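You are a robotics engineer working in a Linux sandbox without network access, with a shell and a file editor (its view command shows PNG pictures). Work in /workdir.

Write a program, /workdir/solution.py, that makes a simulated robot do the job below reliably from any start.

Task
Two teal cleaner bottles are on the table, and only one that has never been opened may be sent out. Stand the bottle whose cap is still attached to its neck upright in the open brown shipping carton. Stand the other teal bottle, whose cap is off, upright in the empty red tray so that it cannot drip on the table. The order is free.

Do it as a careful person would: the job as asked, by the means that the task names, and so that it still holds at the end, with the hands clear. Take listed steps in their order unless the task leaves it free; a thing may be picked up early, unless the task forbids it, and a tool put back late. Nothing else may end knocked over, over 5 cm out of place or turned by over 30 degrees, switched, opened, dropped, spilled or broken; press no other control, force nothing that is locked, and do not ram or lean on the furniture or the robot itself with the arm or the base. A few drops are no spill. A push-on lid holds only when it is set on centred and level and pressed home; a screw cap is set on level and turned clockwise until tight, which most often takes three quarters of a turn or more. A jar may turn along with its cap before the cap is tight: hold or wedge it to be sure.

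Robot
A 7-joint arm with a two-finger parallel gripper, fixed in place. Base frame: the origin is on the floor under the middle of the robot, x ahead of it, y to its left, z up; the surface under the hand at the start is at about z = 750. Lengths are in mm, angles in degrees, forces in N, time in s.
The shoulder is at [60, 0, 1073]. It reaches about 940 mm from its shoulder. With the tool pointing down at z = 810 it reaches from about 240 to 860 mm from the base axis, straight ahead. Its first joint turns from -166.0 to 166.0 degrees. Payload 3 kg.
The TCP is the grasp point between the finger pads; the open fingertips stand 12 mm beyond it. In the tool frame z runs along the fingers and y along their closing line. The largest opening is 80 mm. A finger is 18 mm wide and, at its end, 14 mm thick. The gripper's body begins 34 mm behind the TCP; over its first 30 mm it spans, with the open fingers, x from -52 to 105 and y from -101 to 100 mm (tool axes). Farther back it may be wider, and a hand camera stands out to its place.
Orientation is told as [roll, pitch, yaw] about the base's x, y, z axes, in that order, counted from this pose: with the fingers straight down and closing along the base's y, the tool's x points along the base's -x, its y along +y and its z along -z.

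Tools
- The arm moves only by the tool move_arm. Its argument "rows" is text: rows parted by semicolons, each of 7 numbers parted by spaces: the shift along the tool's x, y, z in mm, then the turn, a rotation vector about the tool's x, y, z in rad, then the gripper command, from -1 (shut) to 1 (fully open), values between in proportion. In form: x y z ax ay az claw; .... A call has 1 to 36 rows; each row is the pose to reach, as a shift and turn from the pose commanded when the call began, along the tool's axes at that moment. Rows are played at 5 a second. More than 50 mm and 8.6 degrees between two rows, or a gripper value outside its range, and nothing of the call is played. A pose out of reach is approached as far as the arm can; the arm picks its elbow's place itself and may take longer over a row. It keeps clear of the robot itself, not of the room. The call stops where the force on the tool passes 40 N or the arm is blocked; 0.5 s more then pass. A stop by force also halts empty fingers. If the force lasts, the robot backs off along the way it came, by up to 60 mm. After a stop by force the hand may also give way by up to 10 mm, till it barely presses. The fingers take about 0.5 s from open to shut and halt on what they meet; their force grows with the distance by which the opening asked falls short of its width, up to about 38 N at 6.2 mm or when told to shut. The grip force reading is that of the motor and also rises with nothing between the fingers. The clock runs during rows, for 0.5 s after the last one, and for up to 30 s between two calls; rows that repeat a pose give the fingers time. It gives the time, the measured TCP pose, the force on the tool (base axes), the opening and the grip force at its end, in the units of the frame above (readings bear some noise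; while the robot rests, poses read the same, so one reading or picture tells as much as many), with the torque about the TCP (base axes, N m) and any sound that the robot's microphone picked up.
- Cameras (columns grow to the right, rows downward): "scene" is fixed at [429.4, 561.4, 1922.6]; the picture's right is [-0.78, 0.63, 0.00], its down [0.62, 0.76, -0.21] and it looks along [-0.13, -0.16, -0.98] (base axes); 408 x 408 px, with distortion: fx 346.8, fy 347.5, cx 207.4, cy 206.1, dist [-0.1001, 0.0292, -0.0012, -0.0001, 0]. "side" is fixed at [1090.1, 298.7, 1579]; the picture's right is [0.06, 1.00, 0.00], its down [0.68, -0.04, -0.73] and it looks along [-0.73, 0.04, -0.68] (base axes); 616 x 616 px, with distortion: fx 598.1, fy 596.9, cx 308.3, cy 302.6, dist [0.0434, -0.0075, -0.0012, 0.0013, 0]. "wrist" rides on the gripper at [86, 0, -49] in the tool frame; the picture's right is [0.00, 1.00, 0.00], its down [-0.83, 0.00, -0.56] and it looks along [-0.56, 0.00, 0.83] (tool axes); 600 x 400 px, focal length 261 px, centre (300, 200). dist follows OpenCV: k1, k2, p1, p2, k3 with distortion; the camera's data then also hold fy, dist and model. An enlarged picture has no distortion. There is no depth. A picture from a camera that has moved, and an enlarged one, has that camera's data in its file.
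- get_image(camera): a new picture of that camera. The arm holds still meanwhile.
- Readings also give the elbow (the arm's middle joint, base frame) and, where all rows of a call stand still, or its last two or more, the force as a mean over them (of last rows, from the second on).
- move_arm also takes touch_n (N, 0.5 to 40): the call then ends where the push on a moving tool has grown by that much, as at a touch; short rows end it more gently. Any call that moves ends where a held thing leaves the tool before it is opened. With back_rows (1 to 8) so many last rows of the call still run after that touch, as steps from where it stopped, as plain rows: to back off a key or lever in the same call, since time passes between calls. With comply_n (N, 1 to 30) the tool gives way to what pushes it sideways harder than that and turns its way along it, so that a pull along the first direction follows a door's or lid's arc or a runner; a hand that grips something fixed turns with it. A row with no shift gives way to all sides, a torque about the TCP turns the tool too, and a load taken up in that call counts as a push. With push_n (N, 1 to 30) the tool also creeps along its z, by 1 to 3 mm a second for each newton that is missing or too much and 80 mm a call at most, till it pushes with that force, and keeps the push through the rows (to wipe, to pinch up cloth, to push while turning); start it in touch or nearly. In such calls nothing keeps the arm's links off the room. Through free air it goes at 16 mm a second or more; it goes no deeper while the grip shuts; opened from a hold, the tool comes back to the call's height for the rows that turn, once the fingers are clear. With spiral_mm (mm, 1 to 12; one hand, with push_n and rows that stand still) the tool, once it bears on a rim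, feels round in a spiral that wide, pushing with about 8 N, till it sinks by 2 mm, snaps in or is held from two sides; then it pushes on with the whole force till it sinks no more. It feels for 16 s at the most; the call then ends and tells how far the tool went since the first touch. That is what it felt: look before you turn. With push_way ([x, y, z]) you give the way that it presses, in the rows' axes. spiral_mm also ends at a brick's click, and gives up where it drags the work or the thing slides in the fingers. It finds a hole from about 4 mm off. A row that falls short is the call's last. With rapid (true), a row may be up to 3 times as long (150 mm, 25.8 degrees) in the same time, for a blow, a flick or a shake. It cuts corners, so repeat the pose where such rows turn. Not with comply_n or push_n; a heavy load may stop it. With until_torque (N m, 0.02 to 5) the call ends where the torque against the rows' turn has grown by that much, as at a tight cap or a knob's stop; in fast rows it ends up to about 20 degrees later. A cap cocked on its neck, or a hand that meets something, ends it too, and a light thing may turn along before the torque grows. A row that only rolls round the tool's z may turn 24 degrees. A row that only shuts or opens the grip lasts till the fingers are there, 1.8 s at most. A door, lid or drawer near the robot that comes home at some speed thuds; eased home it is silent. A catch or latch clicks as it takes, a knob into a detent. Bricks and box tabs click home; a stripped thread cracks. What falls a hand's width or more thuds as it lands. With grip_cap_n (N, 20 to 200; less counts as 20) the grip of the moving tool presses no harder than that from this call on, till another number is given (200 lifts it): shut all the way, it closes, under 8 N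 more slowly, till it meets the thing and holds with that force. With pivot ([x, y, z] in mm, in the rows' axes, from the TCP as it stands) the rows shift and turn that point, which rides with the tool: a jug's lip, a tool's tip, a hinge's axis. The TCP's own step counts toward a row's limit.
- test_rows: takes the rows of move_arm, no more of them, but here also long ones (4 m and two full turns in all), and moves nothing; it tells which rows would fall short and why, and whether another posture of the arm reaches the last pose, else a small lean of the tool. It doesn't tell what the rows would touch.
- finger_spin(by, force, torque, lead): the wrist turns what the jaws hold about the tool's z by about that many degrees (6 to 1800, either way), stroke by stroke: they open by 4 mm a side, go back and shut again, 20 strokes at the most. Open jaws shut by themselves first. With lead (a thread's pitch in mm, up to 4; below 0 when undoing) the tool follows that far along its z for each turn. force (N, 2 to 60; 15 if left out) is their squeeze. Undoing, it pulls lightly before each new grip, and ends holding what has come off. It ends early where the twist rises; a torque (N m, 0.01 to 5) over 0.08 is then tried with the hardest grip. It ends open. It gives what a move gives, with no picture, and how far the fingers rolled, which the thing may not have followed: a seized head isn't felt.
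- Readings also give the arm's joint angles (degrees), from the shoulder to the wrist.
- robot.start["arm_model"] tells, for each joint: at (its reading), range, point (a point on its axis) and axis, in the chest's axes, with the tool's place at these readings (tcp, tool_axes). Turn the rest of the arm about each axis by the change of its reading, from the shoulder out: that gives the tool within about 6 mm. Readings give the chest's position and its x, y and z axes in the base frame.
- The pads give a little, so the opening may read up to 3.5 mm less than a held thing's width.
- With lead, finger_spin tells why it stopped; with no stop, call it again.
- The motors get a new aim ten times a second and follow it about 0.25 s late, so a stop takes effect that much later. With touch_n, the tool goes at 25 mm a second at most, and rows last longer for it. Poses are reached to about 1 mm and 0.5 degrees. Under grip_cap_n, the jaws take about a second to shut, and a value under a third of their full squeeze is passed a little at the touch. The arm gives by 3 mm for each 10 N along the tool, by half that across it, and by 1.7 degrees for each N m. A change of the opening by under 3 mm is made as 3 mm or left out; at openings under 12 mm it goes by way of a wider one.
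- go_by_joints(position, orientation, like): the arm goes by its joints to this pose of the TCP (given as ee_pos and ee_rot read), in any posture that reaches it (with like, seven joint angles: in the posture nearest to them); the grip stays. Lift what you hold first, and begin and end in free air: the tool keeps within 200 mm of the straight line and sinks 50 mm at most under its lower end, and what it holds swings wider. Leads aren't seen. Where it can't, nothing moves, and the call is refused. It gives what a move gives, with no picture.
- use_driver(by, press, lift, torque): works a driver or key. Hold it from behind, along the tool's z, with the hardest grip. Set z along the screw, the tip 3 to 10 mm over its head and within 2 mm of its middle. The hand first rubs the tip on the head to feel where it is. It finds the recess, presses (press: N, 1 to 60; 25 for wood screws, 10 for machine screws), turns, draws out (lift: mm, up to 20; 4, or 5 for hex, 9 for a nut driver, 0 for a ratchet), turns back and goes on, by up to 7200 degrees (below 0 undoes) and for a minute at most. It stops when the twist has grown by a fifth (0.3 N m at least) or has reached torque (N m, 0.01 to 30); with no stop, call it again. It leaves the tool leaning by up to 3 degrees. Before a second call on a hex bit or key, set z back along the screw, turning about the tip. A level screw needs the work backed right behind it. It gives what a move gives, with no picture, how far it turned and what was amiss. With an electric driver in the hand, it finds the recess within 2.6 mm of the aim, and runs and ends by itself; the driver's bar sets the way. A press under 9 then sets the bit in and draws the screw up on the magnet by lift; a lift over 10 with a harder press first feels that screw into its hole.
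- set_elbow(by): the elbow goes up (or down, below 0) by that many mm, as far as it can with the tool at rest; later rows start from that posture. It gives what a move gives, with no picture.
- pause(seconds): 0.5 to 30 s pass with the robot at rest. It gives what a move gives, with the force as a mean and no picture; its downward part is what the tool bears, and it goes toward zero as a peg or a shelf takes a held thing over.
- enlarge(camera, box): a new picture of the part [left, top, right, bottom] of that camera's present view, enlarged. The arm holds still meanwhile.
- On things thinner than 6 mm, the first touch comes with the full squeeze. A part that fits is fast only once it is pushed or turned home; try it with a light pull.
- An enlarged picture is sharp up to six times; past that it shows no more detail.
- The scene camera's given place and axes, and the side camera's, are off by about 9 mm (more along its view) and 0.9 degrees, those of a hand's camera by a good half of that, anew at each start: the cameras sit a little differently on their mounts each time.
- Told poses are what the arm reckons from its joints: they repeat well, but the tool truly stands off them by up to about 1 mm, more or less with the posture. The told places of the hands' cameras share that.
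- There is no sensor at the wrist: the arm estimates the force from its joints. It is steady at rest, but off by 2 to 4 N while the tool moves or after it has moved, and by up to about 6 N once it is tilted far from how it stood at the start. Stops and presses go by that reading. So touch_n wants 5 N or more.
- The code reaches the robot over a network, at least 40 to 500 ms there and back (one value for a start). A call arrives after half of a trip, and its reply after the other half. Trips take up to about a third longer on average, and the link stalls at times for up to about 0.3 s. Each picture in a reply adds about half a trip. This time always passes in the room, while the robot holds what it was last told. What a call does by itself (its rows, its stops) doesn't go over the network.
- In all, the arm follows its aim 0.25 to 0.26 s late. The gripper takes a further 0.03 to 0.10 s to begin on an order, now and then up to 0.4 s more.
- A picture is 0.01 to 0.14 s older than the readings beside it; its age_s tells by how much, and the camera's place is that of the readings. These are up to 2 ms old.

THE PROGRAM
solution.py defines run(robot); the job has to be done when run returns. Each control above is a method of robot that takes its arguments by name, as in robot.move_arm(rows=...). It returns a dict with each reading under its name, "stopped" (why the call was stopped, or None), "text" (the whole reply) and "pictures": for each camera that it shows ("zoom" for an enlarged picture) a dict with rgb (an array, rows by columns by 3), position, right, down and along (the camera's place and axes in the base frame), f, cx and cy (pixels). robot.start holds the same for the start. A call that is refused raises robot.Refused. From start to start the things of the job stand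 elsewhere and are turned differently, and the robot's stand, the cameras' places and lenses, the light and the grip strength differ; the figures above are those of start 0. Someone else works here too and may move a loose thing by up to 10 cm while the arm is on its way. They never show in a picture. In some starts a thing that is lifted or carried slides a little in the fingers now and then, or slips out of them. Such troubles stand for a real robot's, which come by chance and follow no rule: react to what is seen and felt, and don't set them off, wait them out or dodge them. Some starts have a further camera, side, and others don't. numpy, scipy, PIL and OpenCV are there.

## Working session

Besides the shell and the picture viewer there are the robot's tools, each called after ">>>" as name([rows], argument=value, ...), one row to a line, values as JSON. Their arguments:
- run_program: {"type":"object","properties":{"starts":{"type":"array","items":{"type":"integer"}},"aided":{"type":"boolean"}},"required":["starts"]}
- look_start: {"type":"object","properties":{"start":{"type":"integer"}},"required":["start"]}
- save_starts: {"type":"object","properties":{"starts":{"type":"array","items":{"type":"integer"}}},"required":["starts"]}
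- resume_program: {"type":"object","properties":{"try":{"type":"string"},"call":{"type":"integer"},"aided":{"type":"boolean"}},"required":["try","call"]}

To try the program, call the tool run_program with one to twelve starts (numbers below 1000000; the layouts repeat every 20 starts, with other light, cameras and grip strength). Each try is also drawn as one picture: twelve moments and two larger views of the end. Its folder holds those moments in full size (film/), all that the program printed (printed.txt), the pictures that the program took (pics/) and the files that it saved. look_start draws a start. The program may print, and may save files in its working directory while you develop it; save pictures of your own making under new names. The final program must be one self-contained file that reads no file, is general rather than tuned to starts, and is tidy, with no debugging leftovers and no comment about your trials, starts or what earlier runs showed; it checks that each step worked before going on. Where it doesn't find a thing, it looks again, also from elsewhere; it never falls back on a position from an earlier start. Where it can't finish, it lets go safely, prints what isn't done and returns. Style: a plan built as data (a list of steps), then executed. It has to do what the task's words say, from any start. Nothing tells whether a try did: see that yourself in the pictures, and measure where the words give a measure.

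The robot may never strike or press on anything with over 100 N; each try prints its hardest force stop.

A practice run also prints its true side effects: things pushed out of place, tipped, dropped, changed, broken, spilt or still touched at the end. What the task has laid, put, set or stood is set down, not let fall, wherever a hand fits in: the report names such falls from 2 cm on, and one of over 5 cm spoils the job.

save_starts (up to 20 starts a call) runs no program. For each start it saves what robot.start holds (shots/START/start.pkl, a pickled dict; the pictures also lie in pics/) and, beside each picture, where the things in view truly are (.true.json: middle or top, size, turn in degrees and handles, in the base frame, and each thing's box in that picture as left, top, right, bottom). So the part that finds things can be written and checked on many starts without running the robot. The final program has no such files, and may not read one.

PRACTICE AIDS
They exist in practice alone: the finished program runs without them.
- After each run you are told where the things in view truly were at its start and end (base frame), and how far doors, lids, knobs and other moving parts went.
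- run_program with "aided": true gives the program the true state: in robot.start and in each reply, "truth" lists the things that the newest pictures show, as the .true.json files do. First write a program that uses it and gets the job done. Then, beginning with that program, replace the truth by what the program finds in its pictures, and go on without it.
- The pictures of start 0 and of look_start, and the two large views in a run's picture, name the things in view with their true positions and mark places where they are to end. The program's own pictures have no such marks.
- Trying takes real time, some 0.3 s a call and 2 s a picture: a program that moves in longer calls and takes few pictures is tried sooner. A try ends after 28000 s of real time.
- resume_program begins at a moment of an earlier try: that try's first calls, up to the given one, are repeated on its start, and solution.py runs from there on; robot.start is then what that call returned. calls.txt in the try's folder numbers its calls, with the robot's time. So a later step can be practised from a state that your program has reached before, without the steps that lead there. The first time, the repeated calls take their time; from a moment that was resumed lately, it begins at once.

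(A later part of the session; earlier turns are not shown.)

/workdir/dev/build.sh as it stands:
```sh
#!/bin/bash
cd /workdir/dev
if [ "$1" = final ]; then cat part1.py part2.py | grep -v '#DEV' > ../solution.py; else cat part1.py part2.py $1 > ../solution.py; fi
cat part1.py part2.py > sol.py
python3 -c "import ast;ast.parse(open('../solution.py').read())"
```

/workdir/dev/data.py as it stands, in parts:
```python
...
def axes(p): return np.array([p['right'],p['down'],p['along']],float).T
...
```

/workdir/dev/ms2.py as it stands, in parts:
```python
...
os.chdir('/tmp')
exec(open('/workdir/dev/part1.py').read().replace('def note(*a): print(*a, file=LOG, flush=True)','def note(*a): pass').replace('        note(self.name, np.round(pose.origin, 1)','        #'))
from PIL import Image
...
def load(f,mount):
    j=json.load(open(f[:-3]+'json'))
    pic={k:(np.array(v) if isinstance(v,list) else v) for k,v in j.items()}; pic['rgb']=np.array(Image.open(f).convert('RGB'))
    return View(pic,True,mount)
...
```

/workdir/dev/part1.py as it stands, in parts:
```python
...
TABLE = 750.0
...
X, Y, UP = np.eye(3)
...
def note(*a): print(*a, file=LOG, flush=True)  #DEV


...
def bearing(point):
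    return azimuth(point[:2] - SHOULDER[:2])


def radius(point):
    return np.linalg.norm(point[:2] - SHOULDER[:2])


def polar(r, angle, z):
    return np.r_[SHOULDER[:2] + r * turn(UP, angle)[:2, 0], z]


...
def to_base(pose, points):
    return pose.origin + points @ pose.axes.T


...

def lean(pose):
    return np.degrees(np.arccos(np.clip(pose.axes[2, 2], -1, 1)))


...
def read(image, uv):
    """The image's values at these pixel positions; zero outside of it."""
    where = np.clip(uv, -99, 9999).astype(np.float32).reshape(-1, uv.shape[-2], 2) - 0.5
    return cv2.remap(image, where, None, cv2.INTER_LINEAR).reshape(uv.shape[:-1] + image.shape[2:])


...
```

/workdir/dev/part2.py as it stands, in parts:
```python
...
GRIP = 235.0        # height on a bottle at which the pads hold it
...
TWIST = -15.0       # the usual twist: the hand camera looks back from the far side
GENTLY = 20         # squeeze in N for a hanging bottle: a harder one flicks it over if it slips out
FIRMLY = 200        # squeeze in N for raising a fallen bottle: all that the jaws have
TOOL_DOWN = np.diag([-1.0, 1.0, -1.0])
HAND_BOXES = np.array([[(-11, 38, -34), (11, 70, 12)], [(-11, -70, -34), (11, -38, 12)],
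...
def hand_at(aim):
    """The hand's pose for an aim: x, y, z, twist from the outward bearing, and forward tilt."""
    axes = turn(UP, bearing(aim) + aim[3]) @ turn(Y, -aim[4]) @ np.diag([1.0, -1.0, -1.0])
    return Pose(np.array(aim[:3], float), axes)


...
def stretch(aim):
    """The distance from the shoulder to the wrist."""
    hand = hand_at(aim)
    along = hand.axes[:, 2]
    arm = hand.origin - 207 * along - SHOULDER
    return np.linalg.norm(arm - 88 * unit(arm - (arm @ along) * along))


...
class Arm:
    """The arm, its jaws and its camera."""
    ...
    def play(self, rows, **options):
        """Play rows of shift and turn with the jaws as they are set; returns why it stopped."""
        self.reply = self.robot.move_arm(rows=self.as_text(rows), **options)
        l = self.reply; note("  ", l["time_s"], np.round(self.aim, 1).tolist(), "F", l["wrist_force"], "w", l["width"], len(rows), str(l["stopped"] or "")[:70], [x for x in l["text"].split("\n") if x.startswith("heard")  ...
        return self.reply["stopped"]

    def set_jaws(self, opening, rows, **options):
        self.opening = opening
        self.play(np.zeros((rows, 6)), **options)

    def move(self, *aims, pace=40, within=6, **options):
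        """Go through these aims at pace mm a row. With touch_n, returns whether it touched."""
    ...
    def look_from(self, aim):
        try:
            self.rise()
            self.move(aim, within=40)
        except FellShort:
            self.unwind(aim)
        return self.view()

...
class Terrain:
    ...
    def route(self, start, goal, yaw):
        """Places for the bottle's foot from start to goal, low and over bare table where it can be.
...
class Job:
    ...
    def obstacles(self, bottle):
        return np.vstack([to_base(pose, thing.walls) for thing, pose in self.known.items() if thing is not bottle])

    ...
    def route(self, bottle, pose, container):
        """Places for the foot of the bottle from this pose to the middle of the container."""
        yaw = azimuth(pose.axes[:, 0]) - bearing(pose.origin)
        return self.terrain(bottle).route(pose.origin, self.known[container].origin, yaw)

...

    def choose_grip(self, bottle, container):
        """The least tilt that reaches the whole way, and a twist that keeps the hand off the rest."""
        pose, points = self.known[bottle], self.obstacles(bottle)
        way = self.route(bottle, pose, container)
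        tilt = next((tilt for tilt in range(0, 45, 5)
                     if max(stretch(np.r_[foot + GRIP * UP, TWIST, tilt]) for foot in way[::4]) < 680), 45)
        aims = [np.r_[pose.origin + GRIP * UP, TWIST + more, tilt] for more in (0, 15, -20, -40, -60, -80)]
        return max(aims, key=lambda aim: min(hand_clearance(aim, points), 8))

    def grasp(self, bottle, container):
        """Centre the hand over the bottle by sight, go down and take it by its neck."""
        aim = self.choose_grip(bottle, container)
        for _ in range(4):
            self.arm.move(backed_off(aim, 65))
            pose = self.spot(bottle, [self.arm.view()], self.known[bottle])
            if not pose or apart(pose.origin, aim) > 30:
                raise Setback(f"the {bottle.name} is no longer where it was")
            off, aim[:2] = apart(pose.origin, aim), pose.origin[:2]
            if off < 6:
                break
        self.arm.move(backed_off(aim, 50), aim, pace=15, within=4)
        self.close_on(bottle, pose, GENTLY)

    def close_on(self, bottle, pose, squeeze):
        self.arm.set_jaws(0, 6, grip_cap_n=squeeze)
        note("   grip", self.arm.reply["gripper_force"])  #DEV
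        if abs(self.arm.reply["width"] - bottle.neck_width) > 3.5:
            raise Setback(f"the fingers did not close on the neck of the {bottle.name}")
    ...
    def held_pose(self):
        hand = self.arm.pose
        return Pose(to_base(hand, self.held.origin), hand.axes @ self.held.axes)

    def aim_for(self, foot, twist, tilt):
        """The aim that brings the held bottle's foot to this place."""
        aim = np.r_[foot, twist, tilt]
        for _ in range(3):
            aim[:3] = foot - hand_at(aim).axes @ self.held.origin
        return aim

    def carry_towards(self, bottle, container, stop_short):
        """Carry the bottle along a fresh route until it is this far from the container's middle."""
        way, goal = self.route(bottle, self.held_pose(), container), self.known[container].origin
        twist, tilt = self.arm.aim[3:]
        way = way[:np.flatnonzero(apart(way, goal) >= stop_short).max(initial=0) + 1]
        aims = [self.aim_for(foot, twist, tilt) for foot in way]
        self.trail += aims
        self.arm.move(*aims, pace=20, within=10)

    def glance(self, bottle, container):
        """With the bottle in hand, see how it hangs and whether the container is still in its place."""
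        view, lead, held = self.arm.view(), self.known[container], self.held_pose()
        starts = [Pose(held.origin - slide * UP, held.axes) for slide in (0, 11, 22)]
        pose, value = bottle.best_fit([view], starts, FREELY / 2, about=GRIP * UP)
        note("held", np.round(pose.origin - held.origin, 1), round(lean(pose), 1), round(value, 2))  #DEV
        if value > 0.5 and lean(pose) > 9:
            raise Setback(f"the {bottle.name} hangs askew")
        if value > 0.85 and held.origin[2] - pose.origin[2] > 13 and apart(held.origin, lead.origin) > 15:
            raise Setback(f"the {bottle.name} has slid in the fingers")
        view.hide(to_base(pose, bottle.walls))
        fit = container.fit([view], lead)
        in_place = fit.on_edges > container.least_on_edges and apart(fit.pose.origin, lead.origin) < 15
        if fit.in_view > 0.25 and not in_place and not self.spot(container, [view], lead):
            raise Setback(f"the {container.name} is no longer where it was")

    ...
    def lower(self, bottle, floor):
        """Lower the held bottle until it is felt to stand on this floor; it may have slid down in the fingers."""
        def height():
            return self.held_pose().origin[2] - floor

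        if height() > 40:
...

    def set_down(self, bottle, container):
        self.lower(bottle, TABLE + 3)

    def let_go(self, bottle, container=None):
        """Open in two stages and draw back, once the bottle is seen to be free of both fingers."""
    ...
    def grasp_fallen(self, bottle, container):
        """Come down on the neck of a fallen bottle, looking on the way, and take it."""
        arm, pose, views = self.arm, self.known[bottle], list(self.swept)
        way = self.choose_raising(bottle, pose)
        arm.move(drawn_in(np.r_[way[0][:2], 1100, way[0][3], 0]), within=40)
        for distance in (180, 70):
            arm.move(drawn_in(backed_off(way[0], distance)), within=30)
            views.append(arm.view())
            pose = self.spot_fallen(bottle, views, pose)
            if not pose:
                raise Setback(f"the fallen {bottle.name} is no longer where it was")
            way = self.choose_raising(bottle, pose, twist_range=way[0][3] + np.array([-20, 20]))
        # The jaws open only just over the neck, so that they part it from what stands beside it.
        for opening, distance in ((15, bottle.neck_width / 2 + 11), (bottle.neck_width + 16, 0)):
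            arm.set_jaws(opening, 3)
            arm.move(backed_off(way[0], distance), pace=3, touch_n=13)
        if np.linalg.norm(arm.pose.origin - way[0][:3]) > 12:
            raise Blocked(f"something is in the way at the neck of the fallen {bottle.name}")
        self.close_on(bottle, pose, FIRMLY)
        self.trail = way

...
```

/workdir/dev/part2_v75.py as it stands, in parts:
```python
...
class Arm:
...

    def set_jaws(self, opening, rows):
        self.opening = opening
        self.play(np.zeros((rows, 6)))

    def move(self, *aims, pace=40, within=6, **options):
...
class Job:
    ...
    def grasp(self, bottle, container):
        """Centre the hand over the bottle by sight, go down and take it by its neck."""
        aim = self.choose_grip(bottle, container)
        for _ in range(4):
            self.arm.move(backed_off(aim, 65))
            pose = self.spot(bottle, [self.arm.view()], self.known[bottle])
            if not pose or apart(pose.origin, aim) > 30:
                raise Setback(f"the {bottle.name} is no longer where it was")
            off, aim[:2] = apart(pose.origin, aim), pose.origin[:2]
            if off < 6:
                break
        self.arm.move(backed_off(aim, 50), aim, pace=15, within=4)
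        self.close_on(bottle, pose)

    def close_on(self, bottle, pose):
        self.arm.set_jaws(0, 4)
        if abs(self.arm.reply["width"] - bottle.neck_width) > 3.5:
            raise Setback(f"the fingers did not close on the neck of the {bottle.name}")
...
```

>>> run_program(starts=[12,53,72,74])

```text
start 12: the program ran to its end; ended at 99 s after 55 calls; force stops 0; side effects: none; picture: runs/079_start12/film.png
truly, at the start (base frame, mm): cleaner bottle middle [414.0, 402.0, 874.0], turned 94.0 degrees; shipping carton top [583.0, 255.0, 752.0], turned 131.0 degrees; cleaner bottle middle [326.0, 531.0, 874.0], turned 76.0 degrees; outgoing post tray top [54.0, 825.0, 752.0], turned 176.0 degrees; lid middle [414.0, 402.0, 989.0], turned 94.0 degrees
truly, at the end (base frame, mm): cleaner bottle middle [584.0, 256.0, 877.0], turned 71.0 degrees; shipping carton top [583.0, 255.0, 752.0], turned 131.0 degrees; cleaner bottle middle [57.0, 829.0, 878.0], turned 100.0 degrees; outgoing post tray top [54.0, 825.0, 752.0], turned 176.0 degrees; lid middle [584.0, 256.0, 992.0], turned 71.0 degrees; shipping carton back flap middle [503.0, 185.0, 891.0], turned to 115.0 degrees (shut 0.0, open 130.0); shipping carton front flap middle [664.0, 325.0, 891.0], turned to 115.0 degrees (shut 0.0, open 130.0); shipping carton middle [583.0, 255.0, 800.0], turned 131.0 degrees
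truly, parts that move: shipping carton back flap turns from 0 (shut) to 130 (open) degrees: 115 at the start, 115 to 115 on the way, 115 at the end; shipping carton front flap turns from 0 (shut) to 130 (open) degrees: 115 at the start, 115 to 115 on the way, 115 at the end; adding machine zero key slides from 0 (shut) to 3 (open) mm: -0 at the start, -0 to -0 on the way, -0 at the end; adding machine total key slides from 0 (shut) to 3 (open) mm: -0 at the start, -0 to -0 on the way, -0 at the end; postal scale tare key slides from 0 (shut) to 3 (open) mm: -0 at the start, -0 to -0 on the way, -0 at the end; postal scale power key slides from 0 (shut) to 3 (open) mm: -0 at the start, -0 to -0 on the way, -0 at the end
Both bottles stand where they belong.

start 53: the program ran to its end; ended at 149 s after 73 calls; force stops 0; side effects: floor cleaner tipped; picture: runs/079_start53/film.png
truly, at the start (base frame, mm): cleaner bottle middle [620.0, 354.0, 874.0], turned 114.0 degrees; shipping carton top [740.0, 197.0, 752.0], turned 52.0 degrees; cleaner bottle middle [334.0, 660.0, 874.0], turned -147.0 degrees; outgoing post tray top [40.0, 838.0, 752.0], turned 137.0 degrees; shipping carton back flap middle [657.0, 263.0, 891.0], turned to 115.0 degrees (shut 0.0, open 130.0); lid middle [620.0, 354.0, 989.0], turned 114.0 degrees; shipping carton front flap middle [824.0, 131.0, 891.0], turned to 115.0 degrees (shut 0.0, open 130.0); shipping carton middle [740.0, 197.0, 800.0], turned 52.0 degrees
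truly, at the end (base frame, mm): cleaner bottle middle [737.0, 199.0, 877.0], turned 99.0 degrees; shipping carton top [740.0, 197.0, 752.0], turned 52.0 degrees; cleaner bottle middle [304.0, 805.0, 781.0], turned -173.0 degrees; outgoing post tray top [40.0, 838.0, 752.0], turned 137.0 degrees; lid middle [737.0, 199.0, 992.0], turned 99.0 degrees; shipping carton back flap middle [657.0, 263.0, 891.0], turned to 115.0 degrees (shut 0.0, open 130.0)
truly, parts that move: shipping carton back flap turns from 0 (shut) to 130 (open) degrees: 115 at the start, 115 to 115 on the way, 115 at the end; shipping carton front flap turns from 0 (shut) to 130 (open) degrees: 115 at the start, 115 to 115 on the way, 115 at the end; adding machine zero key slides from 0 (shut) to 3 (open) mm: -0 at the start, -0 to -0 on the way, -0 at the end; adding machine total key slides from 0 (shut) to 3 (open) mm: -0 at the start, -0 to -0 on the way, -0 at the end; adding machine plus key slides from 0 (shut) to 3 (open) mm: -0 at the start, -0 to -0 on the way, -0 at the end; heavy stapler lever turns from 0 (shut) to 32 (open) degrees: -0 at the start, -0 to -0 on the way, -0 at the end
lift: the bottle slipped out of the fingers
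locate: the open bottle has fallen over
grasp_fallen: the neck of the fallen open bottle cannot be reached
pull_clear: there is no room to draw the fallen open bottle clear
locate: the open bottle has fallen over
grasp_fallen: the neck of the fallen open bottle cannot be reached
pull_clear: there is no room to draw the fallen open bottle clear
locate: the open bottle has fallen over
Not done: the open bottle does not stand in the red tray.

start 72: the program ran to its end; ended at 195 s after 110 calls; force stops 0; side effects: none; picture: runs/079_start72/film.png
truly, at the start (base frame, mm): cleaner bottle middle [414.0, 402.0, 874.0], turned 94.0 degrees; shipping carton top [583.0, 255.0, 752.0], turned 131.0 degrees; cleaner bottle middle [326.0, 531.0, 874.0], turned 76.0 degrees; outgoing post tray top [54.0, 825.0, 752.0], turned 176.0 degrees; lid middle [414.0, 402.0, 989.0], turned 94.0 degrees; shipping carton back flap middle [503.0, 185.0, 891.0], turned to 115.0 degrees (shut 0.0, open 130.0); shipping carton front flap middle [664.0, 325.0, 891.0], turned to 115.0 degrees (shut 0.0, open 130.0); shipping carton middle [583.0, 255.0, 800.0], turned 131.0 degrees; paper roll middle [509.0, 658.0, 778.0], turned -135.0 degrees; report middle [665.0, 552.0, 760.0], turned -133.0 degrees; report middle [665.0, 552.0, 753.0], turned -135.0 degrees
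truly, at the end (base frame, mm): cleaner bottle middle [584.0, 260.0, 877.0], turned 72.0 degrees; shipping carton top [583.0, 255.0, 752.0], turned 131.0 degrees; cleaner bottle middle [48.0, 822.0, 878.0], turned 151.0 degrees; outgoing post tray top [54.0, 825.0, 752.0], turned 176.0 degrees; lid middle [584.0, 260.0, 993.0], turned 72.0 degrees; shipping carton back flap middle [503.0, 185.0, 891.0], turned to 115.0 degrees (shut 0.0, open 130.0); shipping carton front flap middle [664.0, 325.0, 891.0], turned to 115.0 degrees (shut 0.0, open 130.0); shipping carton middle [583.0, 255.0, 800.0], turned 131.0 degrees
truly, parts that move: shipping carton back flap turns from 0 (shut) to 130 (open) degrees: 115 at the start, 115 to 115 on the way, 115 at the end; shipping carton front flap turns from 0 (shut) to 130 (open) degrees: 115 at the start, 115 to 115 on the way, 115 at the end; adding machine zero key slides from 0 (shut) to 3 (open) mm: -0 at the start, -0 to -0 on the way, -0 at the end; adding machine total key slides from 0 (shut) to 3 (open) mm: -0 at the start, -0 to -0 on the way, -0 at the end; heavy stapler lever turns from 0 (shut) to 32 (open) degrees: -0 at the start, -0 to -0 on the way, -0 at the end; hole punch lever turns from 0 (shut) to 34 (open) degrees: -0 at the start, -0 to -0 on the way, -0 at the end; hole punch chad tray slides from 0 (shut) to 120 (open) mm: 0 at the start, 0 to 0 on the way, 0 at the end; postal scale tare key slides from 0 (shut) to 3 (open) mm: -0 at the start, -0 to -0 on the way, -0 at the end
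carry: the bottle slipped out of the fingers
locate: the open bottle has fallen over
Both bottles stand where they belong.

start 74: the program ran to its end; ended at 96 s after 55 calls; force stops 0; side effects: none; picture: runs/079_start74/film.png
truly, at the start (base frame, mm): cleaner bottle middle [356.0, 453.0, 874.0], turned -38.0 degrees; shipping carton top [532.0, 338.0, 752.0], turned 64.0 degrees; cleaner bottle middle [298.0, 636.0, 874.0], turned -158.0 degrees; outgoing post tray top [16.0, 842.0, 752.0], turned 113.0 degrees; lid middle [356.0, 453.0, 989.0], turned -38.0 degrees; shipping carton back flap middle [436.0, 385.0, 891.0], turned to 115.0 degrees (shut 0.0, open 130.0); shipping carton front flap middle [628.0, 291.0, 891.0], turned to 115.0 degrees (shut 0.0, open 130.0); shipping carton middle [532.0, 338.0, 800.0], turned 64.0 degrees
truly, at the end (base frame, mm): cleaner bottle middle [531.0, 339.0, 877.0], turned -59.0 degrees; shipping carton top [532.0, 338.0, 752.0], turned 64.0 degrees; cleaner bottle middle [15.0, 842.0, 878.0], turned -138.0 degrees; outgoing post tray top [16.0, 842.0, 752.0], turned 113.0 degrees; lid middle [531.0, 339.0, 992.0], turned -59.0 degrees; shipping carton back flap middle [436.0, 385.0, 891.0], turned to 115.0 degrees (shut 0.0, open 130.0); shipping carton front flap middle [628.0, 291.0, 891.0], turned to 115.0 degrees (shut 0.0, open 130.0); shipping carton middle [532.0, 338.0, 800.0], turned 64.0 degrees
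truly, parts that move: shipping carton back flap turns from 0 (shut) to 130 (open) degrees: 115 at the start, 115 to 115 on the way, 115 at the end; shipping carton front flap turns from 0 (shut) to 130 (open) degrees: 115 at the start, 115 to 115 on the way, 115 at the end; adding machine zero key slides from 0 (shut) to 3 (open) mm: -0 at the start, -0 to -0 on the way, -0 at the end; adding machine total key slides from 0 (shut) to 3 (open) mm: -0 at the start, -0 to -0 on the way, -0 at the end; heavy stapler lever turns from 0 (shut) to 32 (open) degrees: -0 at the start, -0 to -0 on the way, -0 at the end; label printer print key slides from 0 (shut) to 3 (open) mm: -0 at the start, -0 to -0 on the way, -0 at the end; postal scale tare key slides from 0 (shut) to 3 (open) mm: -0 at the start, -0 to -0 on the way, -0 at the end; postal scale power key slides from 0 (shut) to 3 (open) mm: -0 at the start, -0 to -0 on the way, -0 at the end
Both bottles stand where they belong.
```

```bash
cd /workdir; for r in 079_start53 079_start72; do echo "### $r"; grep -B14 -A22 "left the tool" runs/$r/log.txt | grep -v "upright" | cut -c1-170 | grep -v "match 0\.[0-7]"; done; grep -A12 "== grasp_fallen" runs/079_start53/log.txt | head -30 | cut -c1-170
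```

```text
### 079_start53
brown carton [736. 198.  52.] [1.   0.55 0.97]
confirm lean 0.0 room 40.8 [735. 198. 752.]
== locate ['open bottle', 'red tray']
   64.8 [45.4, 639.3, 1199.1, -14.9, 37.1] F [0.1, -1.1, -1.2] w 80.0 21  
red tray [ 40. 834. 137.] [1.   0.56 0.99]
   67.7 [305.6, 590.1, 1200.7, -15.1, 25.3] F [-1.1, -0.3, -0.7] w 80.0 8  
open bottle [332.8 658.8 750. ] 35 0.0 match 1.49 cap -1.00
== grasp ['open bottle', 'red tray']
   70.3 [315.9, 637.1, 1043.9, -14.8, 25.1] F [0.8, -0.3, 0.5] w 80.0 6  
open bottle [333.6 660.  750. ] 33 0.0 match 1.63 cap -1.01
   72.8 [333.6, 660.0, 985.2, -15.2, 25.0] F [-0.2, 0.1, 1.4] w 80.0 6  
   76.2 [333.7, 659.9, 985.4, -15.2, 25.0] F [-0.1, -0.2, 1.3] w 33.8 6  
   grip 19.6
== lift ['open bottle', 'red tray']
   79.4 [333.9, 660.2, 1059.5, -15.2, 25.1] F [0.2, 0.1, -0.9] w 17.9 11 stopped in row 11: the held thing left the tool; the commanded pose is 
!! the bottle slipped out of the fingers
   81.6 [334.0, 660.2, 1059.2, -15.2, 25.1] F [0.1, 0.1, -0.7] w 33.5 6  
   83.6 [318.4, 640.1, 1114.2, -15.2, 25.1] F [0.0, -0.6, -0.5] w 33.5 6  
   85.0 [318.4, 640.1, 1114.1, -15.2, 25.1] F [-0.1, -0.5, -0.5] w 79.8 2  
== locate ['open bottle', 'red tray']
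   87.6 [44.6, 639.7, 1199.4, -14.9, 37.6] F [0.9, -1.4, -0.5] w 79.8 9  
red tray [ 40. 834. 137.] [1.   0.56 0.99]
   90.6 [305.7, 590.9, 1200.2, -15.0, 25.3] F [1.3, 0.4, 0.9] w 79.8 8  
   93.8 [36.0, 518.7, 1250.2, -15.3, 34.1] F [1.0, 0.3, -1.5] w 79.8 9  
   96.4 [259.8, 481.7, 1249.3, -14.9, 34.1] F [-0.3, 0.4, -2.3] w 79.8 7  
   99.1 [443.5, 351.7, 1249.5, -15.0, 33.9] F [-0.8, -1.6, 0.0] w 79.8 7  
fallen [303. 796. 785.] 91 97 1.0 fill 0.89
!! the open bottle has fallen over
== grasp_fallen ['open bottle', 'red tray']
fallen grip [ 291.  903.  786. -159.  -30.] -61.4 772 [ 333.  673.  994. -145. -119.]
### 079_start72
red tray [ 51. 826. 176.] [1.   0.63 0.98]
   61.9 [307.7, 497.7, 1200.2, -14.5, 22.0] F [-2.9, 0.1, -0.5] w 79.6 9  
open bottle [324.4 530.4 750. ] 76 0.0 match 1.67 cap -1.01
== grasp ['open bottle', 'red tray']
   64.2 [306.2, 509.3, 1042.4, -15.3, 25.1] F [-2.3, -1.2, 1.2] w 79.6 5  
open bottle [325.6 529.6 750. ] 75 0.0 match 1.65 cap -1.04
   66.5 [325.6, 529.7, 985.8, -15.1, 24.9] F [-2.0, -0.8, 1.0] w 79.6 6  
   69.5 [325.6, 529.7, 985.9, -15.1, 24.9] F [-2.6, -0.5, 1.2] w 34.4 6  
   grip 20.3
== lift ['open bottle', 'red tray']
   72.5 [325.8, 530.1, 1059.8, -15.1, 24.9] F [-2.7, -0.7, -3.2] w 34.4 11  
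held [-2.8 -4.3  0.7] 1.4 1.22
red tray [ 49. 833. 175.] [0.41 0.58 0.96]
== carry ['open bottle', 'red tray']
   74.9 [261.7, 580.4, 1060.3, -14.8, 25.0] F [-2.3, -1.9, -0.2] w 0.0 11 stopped in row 5: the held thing left the tool; the commanded pose is  
!! the bottle slipped out of the fingers
   77.0 [261.8, 580.4, 1060.6, -14.9, 25.0] F [-2.2, -2.2, -0.2] w 16.0 6  
   78.9 [247.4, 559.3, 1114.8, -15.1, 25.1] F [-2.9, -1.8, -1.2] w 16.0 6  
   80.4 [247.5, 559.3, 1114.8, -15.1, 25.1] F [-3.1, -1.4, -1.4] w 79.8 2  
== locate ['open bottle', 'red tray']
   82.5 [52.9, 639.3, 1201.2, -14.6, 36.6] F [-4.3, -0.8, 0.8] w 79.8 7  
red tray [ 52. 826. 176.] [1.   0.62 0.98]
   84.9 [248.3, 542.6, 1199.3, -15.1, 21.8] F [-1.9, -0.4, 0.3] w 79.8 7  
   87.5 [3.4, 516.8, 1248.8, -15.3, 34.0] F [-2.1, -2.5, 1.6] w 79.8 8  
   90.0 [229.1, 492.4, 1249.6, -14.8, 33.9] F [-4.4, -0.3, 1.5] w 79.8 7  
   92.4 [421.0, 374.8, 1249.8, -14.9, 34.0] F [-2.0, -0.7, 1.8] w 79.8 7  
open bottle [590.4 250.  750. ] 50 0.0 match 0.81 cap 0.86
fallen [448. 563. 787.] 93 18 0.8 fill 0.90
!! the open bottle has fallen over
== grasp_fallen ['open bottle', 'red tray']
== grasp_fallen ['open bottle', 'red tray']
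fallen grip [ 291.  903.  786. -159.  -30.] -61.4 772 [ 333.  673.  994. -145. -119.]
!! the neck of the fallen open bottle cannot be reached
== pull_clear ['open bottle', 'red tray']
pull? [-24. -55.   0.] 5.3
fallen grip [ 267.  848.  786. -160.  -30.] -32.2 714 [ 309.  618.  994. -145. -119.]
pull? [-48. -36.   0.] 5.4
fallen grip [ 243.  867.  786. -161.  -30.] -38.4 726 [ 285.  637.  994. -145. -119.]
pull? [  7. -60.   0.] 5.4
fallen grip [ 298.  844.  786. -157.  -30.] -34.4 718 [ 340.  613.  994. -145. -119.]
pull? [ 36. -48.   0.] 5.7
fallen grip [ 327.  855.  786. -156.  -30.] -44.2 738 [ 369.  625.  994. -145. -119.]
pull? [-39. -92.   0.] 6.0
--
== grasp_fallen ['open bottle', 'red tray']
fallen grip [ 290.  903.  786. -159.  -30.] -61.1 772 [ 325.  672.  994. -144. -119.]
!! the neck of the fallen open bottle cannot be reached
== pull_clear ['open bottle', 'red tray']
pull? [-24. -55.   0.] 5.3
fallen grip [ 267.  848.  786. -160.  -30.] -31.9 714 [ 301.  617.  994. -144. -119.]
pull? [  7. -60.   0.] 5.4
fallen grip [ 297.  844.  786. -157.  -30.] -34.1 718 [ 332.  613.  994. -144. -119.]
pull? [ 36. -48.   0.] 5.7
fallen grip [ 326.  855.  786. -156.  -30.] -43.9 738 [ 361.  624.  994. -144. -119.]
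pull? [-39. -92.   0.] 6.0
fallen grip [ 251.  811.  786. -160.  -20.] -20.5 694 [ 285.  580.  994. -144. -109.]
pull? [ 12. -99.   0.] 6.0
```

View /workdir/runs/079_start53/film.png

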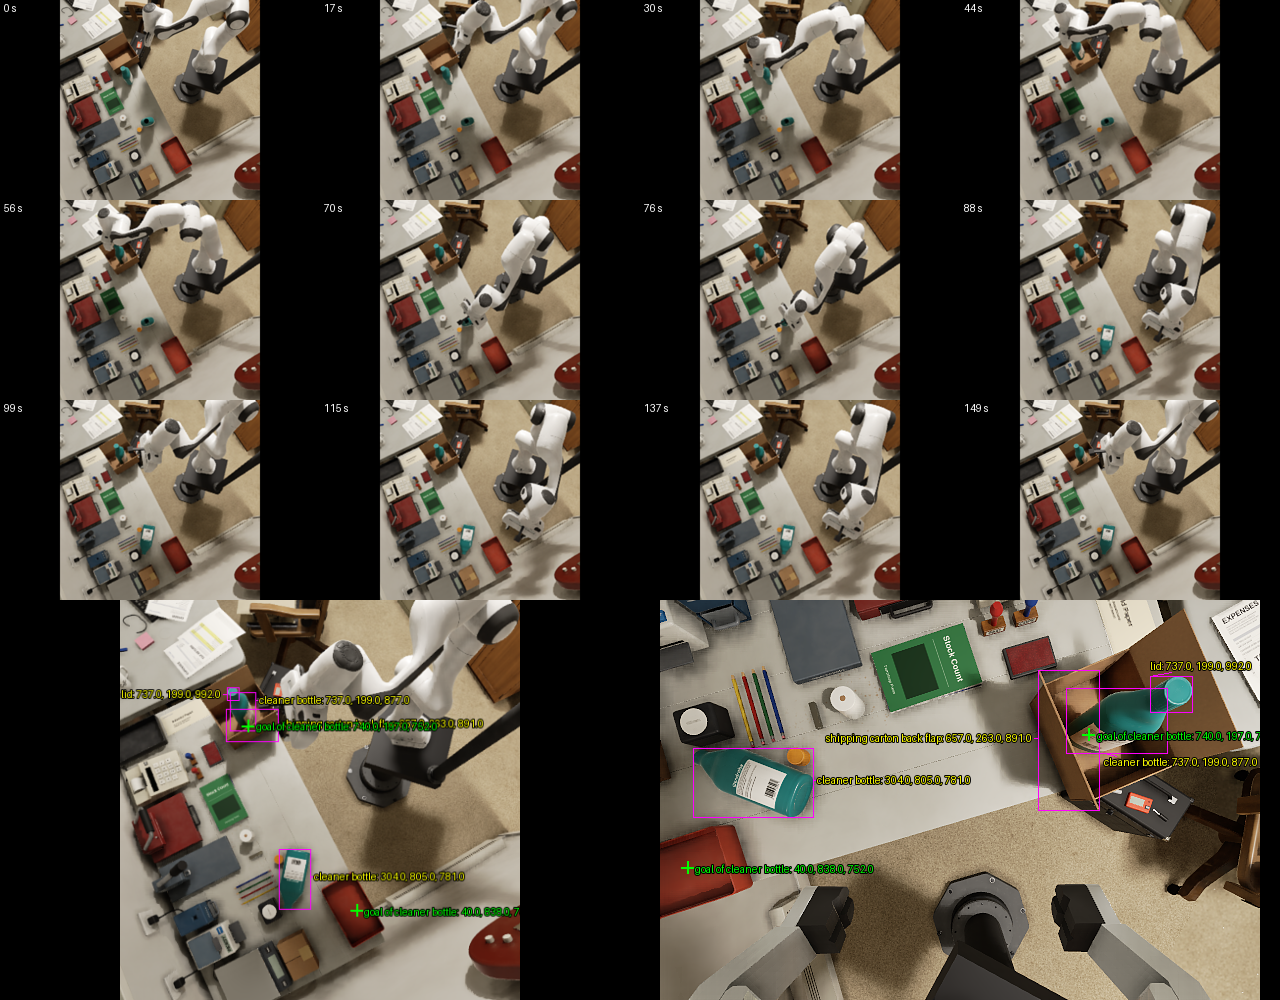

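```bash
cd /workdir; for r in 038_start12 061_start53 061_start59; do echo "### $r"; grep -B4 -A4 "== lift \['open" runs/$r/log.txt | grep -v "^red\|^==\|^--" | cut -c1-130; done; echo; grep -h -B3 "has slid" runs/0[3-7]*/log.txt | grep -v "^==" | cut -c1-110 | head -30; python3 -c "
import json
for s in (12,13,19):
    import glob
    for f in glob.glob(f'shots/{s}/pics/*scene*.true.json'):
        print(s,[ (t.get('middle')) for t in json.load(open(f)) if 'bottle' in str(t)][:3])
"
```

```text
### 038_start12
   59.3 [309.5, 511.5, 1043.5, -15.0, 24.7] F [-1.4, -0.7, 0.2] w 79.4 5  
open bottle [327.2 530.8 750. ] 75 0.0 match 1.69 shade 0.11
   61.4 [326.8, 531.2, 985.6, -14.8, 25.1] F [-1.7, -0.1, 0.5] w 79.4 6  
   63.2 [326.8, 531.3, 985.7, -14.8, 25.1] F [-1.6, 0.4, 0.8] w 34.5 4  
   64.8 [327.0, 530.6, 1024.7, -15.2, 25.3] F [-0.5, 0.1, -0.6] w 0.0 11 stopped in row 6: the held thing left the tool; the comma
!! the bottle slipped out of the fingers
   66.8 [326.9, 530.6, 1024.8, -15.2, 25.2] F [-0.8, 0.5, -0.2] w 16.1 6  
   68.7 [309.2, 511.6, 1079.2, -15.4, 25.3] F [-0.8, 0.6, -0.2] w 16.1 6  
   78.6 [305.3, 513.7, 1044.1, -15.4, 25.1] F [-1.7, 0.0, 0.1] w 80.1 5  
open bottle [322.1 533.4 750. ] 72 0.0 match 1.66 shade 0.10
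   80.7 [322.7, 533.1, 984.5, -14.9, 24.7] F [-1.2, -0.9, 0.5] w 80.1 6  
   82.5 [322.8, 533.0, 984.7, -14.8, 24.7] F [-0.7, -0.9, 0.6] w 34.8 4  
   84.7 [321.8, 533.0, 1048.6, -14.9, 24.9] F [-0.3, -0.4, -1.5] w 0.0 11 stopped in row 9: the held thing left the tool; the comm
!! the bottle slipped out of the fingers
   86.7 [321.6, 533.3, 1048.5, -14.9, 24.8] F [0.0, -0.8, -1.3] w 16.1 6  
   88.6 [305.0, 513.8, 1103.2, -15.0, 24.9] F [-0.2, 0.4, -1.0] w 16.1 6  
   97.2 [303.6, 511.8, 1043.7, -15.3, 24.9] F [-1.0, -0.4, -0.9] w 80.1 5  
open bottle [320.3 531.8 750. ] 74 0.0 match 1.71 shade 0.10
   99.3 [321.1, 531.3, 985.2, -14.6, 24.9] F [-1.5, 0.2, -0.5] w 80.1 6  
   101.1 [321.0, 531.3, 985.4, -14.6, 24.9] F [-1.7, 0.6, -0.4] w 34.5 4  
   103.9 [319.8, 531.5, 1059.2, -15.2, 25.2] F [-0.4, 0.7, -3.4] w 33.7 11  
held [-2.4 -6.7 -1.3] 1.6 1.2
### 061_start53
   85.8 [316.1, 636.8, 1043.9, -15.3, 25.1] F [-0.7, -0.5, -0.5] w 80.0 6  
open bottle [333.2 660.  750. ] 33 0.0 match 1.59 shade 0.11
   88.2 [333.4, 659.4, 984.9, -14.6, 24.7] F [-0.9, -1.2, 0.4] w 80.0 6  
   90.2 [333.3, 659.4, 985.2, -14.7, 24.7] F [-0.7, -1.4, 0.7] w 33.9 4  
   93.2 [332.9, 659.7, 1059.4, -14.7, 25.0] F [0.5, 0.0, -3.2] w 33.8 11  
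held [-4.5 -6.1 -0.9] 1.7 1.2
   109.0 [207.1, 664.7, 1040.8, -15.1, 29.8] F [1.1, 0.4, -0.6] w 80.0 6  
open bottle [223.1 695.1 750. ] 43 0.0 match 1.53 shade 0.03
   111.4 [223.6, 694.7, 985.2, -14.8, 30.0] F [0.1, -1.4, -0.8] w 80.0 6  
   113.4 [223.6, 694.6, 985.4, -14.8, 30.0] F [-0.1, -1.4, -0.4] w 33.7 4  
   116.4 [223.6, 695.0, 1059.0, -14.9, 30.0] F [0.6, -0.4, -3.5] w 33.7 11  
held [-2.5 -0.7 -0.4] 0.9 1.18
### 061_start59
   67.2 [397.1, 534.7, 1049.3, -15.3, 10.0] F [-0.2, -0.7, 0.2] w 80.0 5  
open bottle [406.4 542.4 750. ] 130 0.0 match 1.71 shade 0.09
   69.6 [406.8, 542.0, 984.6, -14.9, 10.0] F [-1.6, 0.8, 0.2] w 80.0 6  
   71.5 [406.5, 542.5, 984.8, -14.9, 10.0] F [-0.7, 0.7, 0.9] w 34.2 4  
   74.2 [406.0, 542.4, 1059.4, -14.9, 10.1] F [-2.2, 0.3, -1.6] w 0.0 11 stopped in row 11: the held thing left the tool; the comm
!! the bottle slipped out of the fingers
   76.4 [406.1, 542.3, 1059.2, -14.9, 10.1] F [-2.2, 0.3, -1.7] w 16.0 6  
   78.2 [398.4, 535.1, 1118.5, -15.2, 10.1] F [-1.4, -1.7, -1.2] w 16.0 6  
   88.3 [397.1, 534.0, 1048.6, -15.0, 10.0] F [-1.3, 0.0, -0.6] w 80.0 5  
open bottle [406.7 541.7 750. ] 128 0.0 match 1.71 shade 0.08
   90.6 [407.2, 541.6, 984.9, -14.6, 10.0] F [-2.3, 1.3, 0.8] w 80.0 6  
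   92.5 [407.0, 541.7, 985.1, -15.1, 10.0] F [-2.1, -1.2, 0.0] w 34.2 4  
   95.5 [407.2, 541.8, 1058.9, -15.0, 10.0] F [-1.4, 0.0, -2.6] w 34.2 11  
held [0.2 0.4 0. ] 0.4 1.17
   122.1 [374.2, 558.5, 1048.8, -14.8, 10.3] F [-0.2, 0.8, 0.6] w 80.0 5  
open bottle [382.  566.4 750. ] 132 0.0 match 1.71 shade 0.11
   124.4 [382.0, 566.3, 985.0, -15.1, 9.9] F [-1.2, -0.5, 1.0] w 80.0 6  
   126.3 [382.0, 566.4, 985.1, -15.1, 9.7] F [-0.6, -0.7, 1.1] w 34.0 4  
   128.1 [382.2, 566.2, 1027.3, -15.1, 9.8] F [-0.9, 0.3, -1.0] w 0.0 11 stopped in row 6: the held thing left the tool; the comma
!! the bottle slipped out of the fingers
   130.2 [382.3, 566.1, 1026.9, -15.1, 9.8] F [0.0, 0.5, -1.4] w 16.0 6  
   132.2 [374.5, 559.2, 1086.6, -15.4, 9.8] F [-0.1, 0.1, -0.9] w 16.0 6  
   143.2 [369.7, 563.3, 1048.8, -15.0, 9.8] F [-1.8, -1.5, 1.3] w 80.0 5  
open bottle [378.8 571.7 750. ] 133 0.0 match 1.71 shade 0.10
   145.4 [379.4, 572.1, 985.1, -14.6, 10.1] F [-1.6, 0.4, -0.5] w 80.0 6  
   147.3 [379.3, 572.1, 985.2, -14.6, 10.1] F [-0.5, 0.5, -1.0] w 34.0 4  
   150.3 [378.8, 572.0, 1059.3, -14.6, 10.1] F [-0.1, -0.3, -3.8] w 34.0 11  
held [ 0.8  1.6 -0.4] 0.4 1.19
   176.4 [344.1, 577.0, 1049.3, -14.9, 9.9] F [0.2, -1.1, 1.2] w 79.6 5  
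open bottle [352.8 586.8 750. ] 135 0.0 match 1.60 shade 0.16
   178.8 [353.3, 586.6, 984.7, -14.9, 10.1] F [0.2, -1.6, 1.4] w 79.6 6  
   180.7 [353.0, 587.1, 985.1, -15.0, 10.1] F [-0.4, -1.6, 0.3] w 34.2 4  
   183.6 [353.6, 587.5, 1058.7, -14.9, 10.1] F [-0.3, 0.0, -2.4] w 34.2 11  
held [-0.9  1.4 -0.2] 0.7 1.18

   71.0 [373.6, 649.4, 1058.4, -15.0, 14.8] F [-0.1, 1.6, -3.7] w 32.5 11  
held [  1.6   0.2 -21.4] 0.4 1.38
!! the open bottle has slid in the fingers
--
   103.3 [343.6, 587.3, 1059.0, -14.9, 5.1] F [-2.2, 0.5, -2.6] w 32.7 11  
held [  0.4   0.9 -19.2] 0.4 1.35
!! the open bottle has slid in the fingers
--
   68.0 [410.9, 493.2, 1059.7, -14.9, 0.1] F [0.1, 0.7, -2.8] w 33.3 11  
held [  2.4   2.1 -17. ] 1.0 1.32
!! the open bottle has slid in the fingers
--
   30.7 [471.0, 426.6, 1059.6, -15.1, 0.4] F [0.1, 0.1, -5.0] w 38.5 11  
held [  2.7  -2.6 -20. ] 1.0 1.14
!! the capped bottle has slid in the fingers
--
   55.6 [469.6, 425.1, 1059.1, -15.3, 0.0] F [0.4, 2.1, -7.5] w 38.4 11  
held [ -1.5   3.2 -22. ] 0.7 1.14
!! the capped bottle has slid in the fingers
12 []
13 []
19 []
```

```bash
cd /workdir/dev; python3 - <<'E'
p=open('/workdir/dev/part2.py').read()
p=p.replace('''    def set_jaws(self, opening, rows, **options):
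        self.opening = opening
        self.play(np.zeros((rows, 6)), **options)
''','''    def set_jaws(self, opening, rows):
        self.opening = opening
        self.play(np.zeros((rows, 6)))
''')
p=p.replace('''        self.close_on(bottle, pose, GENTLY)

    def close_on(self, bottle, pose, squeeze):
        self.arm.set_jaws(0, 6, grip_cap_n=squeeze)
        note("   grip", self.arm.reply["gripper_force"])  #DEV
''','''        self.close_on(bottle, pose)

    def close_on(self, bottle, pose):
        self.arm.set_jaws(0, 4)
''')
p=p.replace("self.close_on(bottle, pose, FIRMLY)","self.close_on(bottle, pose)")
p=''.join(l for l in p.splitlines(True) if not l.startswith(('GENTLY','FIRMLY')))
open('/workdir/dev/part2.py','w').write(p)
E
diff part2.py part2_v75.py
cat > exp22.py <<'E'


def run(robot):
    arm = Arm(robot)
    for b in (92, 10):
        for twist in (-15, -5):
            arm.look_from(np.r_[polar(600, b, 1200), twist, 20]) if twist == -15 else None
            for r in range(785, 830, 6):
                aim = np.r_[polar(r, b, 1060), twist, 12]
                t = arm.reply["time_s"]
                try:
                    arm.move(aim, pace=20, within=99)
                except Setback as e:
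                    print(e)
                print(b, twist, r, round(stretch(aim)), "err", np.round(arm.aim - aim, 1), "dt %.1f" % (arm.reply["time_s"] - t), "j", arm.reply["joint angles"][2:], "F", arm.reply["wrist_force"], "short" in arm.reply["text"])
            break
        break
E
./build.sh exp22.py
```

```text
157c157
<         """Go to this aim by the joints, into a posture like the first one; stay here if there is no way."""
---
>         """Go to this aim by the joints, into a posture like the first one."""
160,162c160,161
<         with suppress(self.robot.Refused):
<             self.reply = self.robot.go_by_joints(position=origin.tolist(), orientation=angles.tolist(),
<                                                  like=self.robot.start["joint angles"])
---
>         self.reply = self.robot.go_by_joints(position=origin.tolist(), orientation=angles.tolist(),
>                                              like=self.robot.start["joint angles"])
593c592
<                 with suppress(Setback):
---
>                 try:
594a594,595
>                 except Setback:
>                     continue
```

>>> resume_program(try="runs/079_start74", call=1)

```text
start 74: the program ran to its end; ended at 22 s after 11 calls; force stops 0; side effects: none; picture: runs/080_start74/film.png
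truly, at the start (base frame, mm): cleaner bottle middle [356.0, 453.0, 874.0], turned -38.0 degrees; shipping carton top [532.0, 338.0, 752.0], turned 64.0 degrees; cleaner bottle middle [298.0, 636.0, 874.0], turned -158.0 degrees; outgoing post tray top [16.0, 842.0, 752.0], turned 113.0 degrees; lid middle [356.0, 453.0, 989.0], turned -38.0 degrees; shipping carton back flap middle [436.0, 385.0, 891.0], turned to 115.0 degrees (shut 0.0, open 130.0); shipping carton front flap middle [628.0, 291.0, 891.0], turned to 115.0 degrees (shut 0.0, open 130.0); shipping carton middle [532.0, 338.0, 800.0], turned 64.0 degrees
truly, at the end (base frame, mm): cleaner bottle middle [356.0, 453.0, 874.0], turned -38.0 degrees; shipping carton top [532.0, 338.0, 752.0], turned 64.0 degrees; cleaner bottle middle [298.0, 636.0, 874.0], turned -158.0 degrees; outgoing post tray top [16.0, 842.0, 752.0], turned 113.0 degrees; outgoing post tray middle [16.0, 842.0, 775.0], turned 23.0 degrees; parcel middle [121.0, 1069.0, 785.0], turned -45.0 degrees; label cassette middle [283.0, 948.0, 774.0], turned -45.0 degrees; lid middle [318.0, 743.0, 762.0], turned -135.0 degrees; postal scale tare key middle [242.0, 1094.0, 776.0], slid to -0.0 (shut 0.0, open 3.0); pencil middle [348.0, 910.0, 753.0], turned -45.0 degrees
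truly, parts that move: shipping carton back flap turns from 0 (shut) to 130 (open) degrees: 115 at the start, 115 to 115 on the way, 115 at the end; shipping carton front flap turns from 0 (shut) to 130 (open) degrees: 115 at the start, 115 to 115 on the way, 115 at the end; postal scale tare key slides from 0 (shut) to 3 (open) mm: -0 at the start, -0 to -0 on the way, -0 at the end
92 -15 785 679 err [-0.4 -0.2 -0.9 -0.2 -0.1] dt 3.3 j [10.4, 65.2, -11.1, 64.1, -159.6] F [-0.2, -0.8, 0.7] False
92 -15 791 685 err [-0.4  0.2  0.3  0.3 -0.1] dt 1.2 j [10.5, 62.0, -11.2, 65.4, -160.3] F [1.1, -0.1, 0.2] False
92 -15 797 691 err [-0.2 -0.2 -0.2 -0.2 -0.1] dt 1.0 j [10.4, 59.0, -11.4, 66.6, -159.9] F [0.1, -1.6, -0.5] False
92 -15 803 697 err [ 0.5 -0.4  0.3 -0.1 -0.1] dt 1.0 j [10.3, 55.6, -11.5, 68.0, -160.2] F [0.5, -2.3, 1.3] False
92 -15 809 703 err [-0.2 -0.  -0.3  0.3  0.4] dt 1.0 j [10.2, 52.3, -11.9, 69.0, -160.7] F [-0.8, -1.9, -0.6] False
92 -15 815 708 err [-0.3  0.4 -0.3 -0.2 -0.1] dt 1.0 j [10.1, 46.1, -11.8, 72.0, -160.8] F [0.1, -2.2, 0.4] False
92 -15 821 714 err [-0.   0.1  0.  -0.2 -0.1] dt 1.0 j [9.9, 39.7, -11.9, 74.8, -161.3] F [0.5, -2.0, 0.5] False
92 -15 827 720 err [ 0.1 -1.2 -0.4  0.3  0. ] dt 1.0 j [8.0, 25.6, -10.9, 81.0, -163.0] F [-0.5, -0.7, 0.0] False
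```

```bash
cd /workdir/dev; python3 - <<'E'
p=open('/workdir/dev/part2.py').read()
old=p[p.index('    def choose_grip(self'):p.index('        aims = [np.r_[pose.origin + GRIP * UP, TWIST + more')]
new='''    def choose_grip(self, bottle, container):
        """The least tilt that reaches the whole way, and a twist that keeps the hand off the rest.

        A bottle that slips out of upright fingers mostly lands on its foot.
        """
        pose, points = self.known[bottle], self.obstacles(bottle)
        way = self.route(bottle, pose, container)

        def reaches(tilt, foot, slant):
            neck = polar(radius(foot) - GRIP * np.radians(slant), bearing(foot), foot[2] + GRIP)
            return stretch(np.r_[neck, TWIST, tilt + slant]) < FULL_STRETCH - 3

        tilt = next((tilt for tilt in range(0, 45, 2)
                     if reaches(tilt, way[0], 0) and all(reaches(tilt, foot, SLANT) for foot in way)), 45)
'''
p=p.replace(old,new)
old=p[p.index('    def aim_for(self'):p.index('    def carry_towards(self')]
new='''    def aim_for(self, foot):
        """The aim that brings the held bottle's foot to this place, as upright as the arm's reach allows."""
        twist, tilt = self.trail[0][3:]
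        for slant in np.linspace(0, SLANT + 2, 30):
            aim = np.r_[foot, twist, tilt + slant]
            for _ in range(3):
                aim[:3] = foot - hand_at(aim).axes @ self.held.origin
            if stretch(aim) < FULL_STRETCH:
                break
        return aim

'''
p=p.replace(old,new)
p=p.replace('''        twist, tilt = self.arm.aim[3:]
        way = way[:np''','''        way = way[:np''')
p=p.replace("aims = [self.aim_for(foot, twist, tilt) for foot in way]","aims = [self.aim_for(foot) for foot in way]")
p=p.replace("if value > 0.5 and lean(pose) > 9:","if value > 0.5 and lean(pose, held.axes[:, 2]) > 9:")
p=p.replace('''            return self.held_pose().origin[2] - floor
''','''            return to_base(self.held_pose(), bottle.rings[0])[:, 2].min() - floor
''')
old='''    def set_down(self, bottle, container):
        self.lower(bottle, TABLE + 3)
'''
new='''    def set_down(self, bottle, container):
        self.arm.move(self.aim_for(np.r_[self.held_pose().origin[:2], TABLE + 39]), pace=15, within=10)
        self.lower(bottle, TABLE + 3)
'''
assert old in p
p=p.replace(old,new)
p=p.replace('''TOOL_DOWN = np.diag''','''SLANT = 5.0         # a carried bottle may lean this much, foot outward, where the arm's reach ends
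FULL_STRETCH = 705  # the most that is asked of the arm, from shoulder to wrist
TOOL_DOWN = np.diag''',1)
open('/workdir/dev/part2.py','w').write(p)
p=open('/workdir/dev/part1.py').read()
old='''def lean(pose):
    return np.degrees(np.arccos(np.clip(pose.axes[2, 2], -1, 1)))'''
new='''def lean(pose, up=UP):
    return np.degrees(np.arccos(np.clip(pose.axes[:, 2] @ up, -1, 1)))'''
assert old in p
open('/workdir/dev/part1.py','w').write(p.replace(old,new))
E
./build.sh
```

```text
(no output)
```

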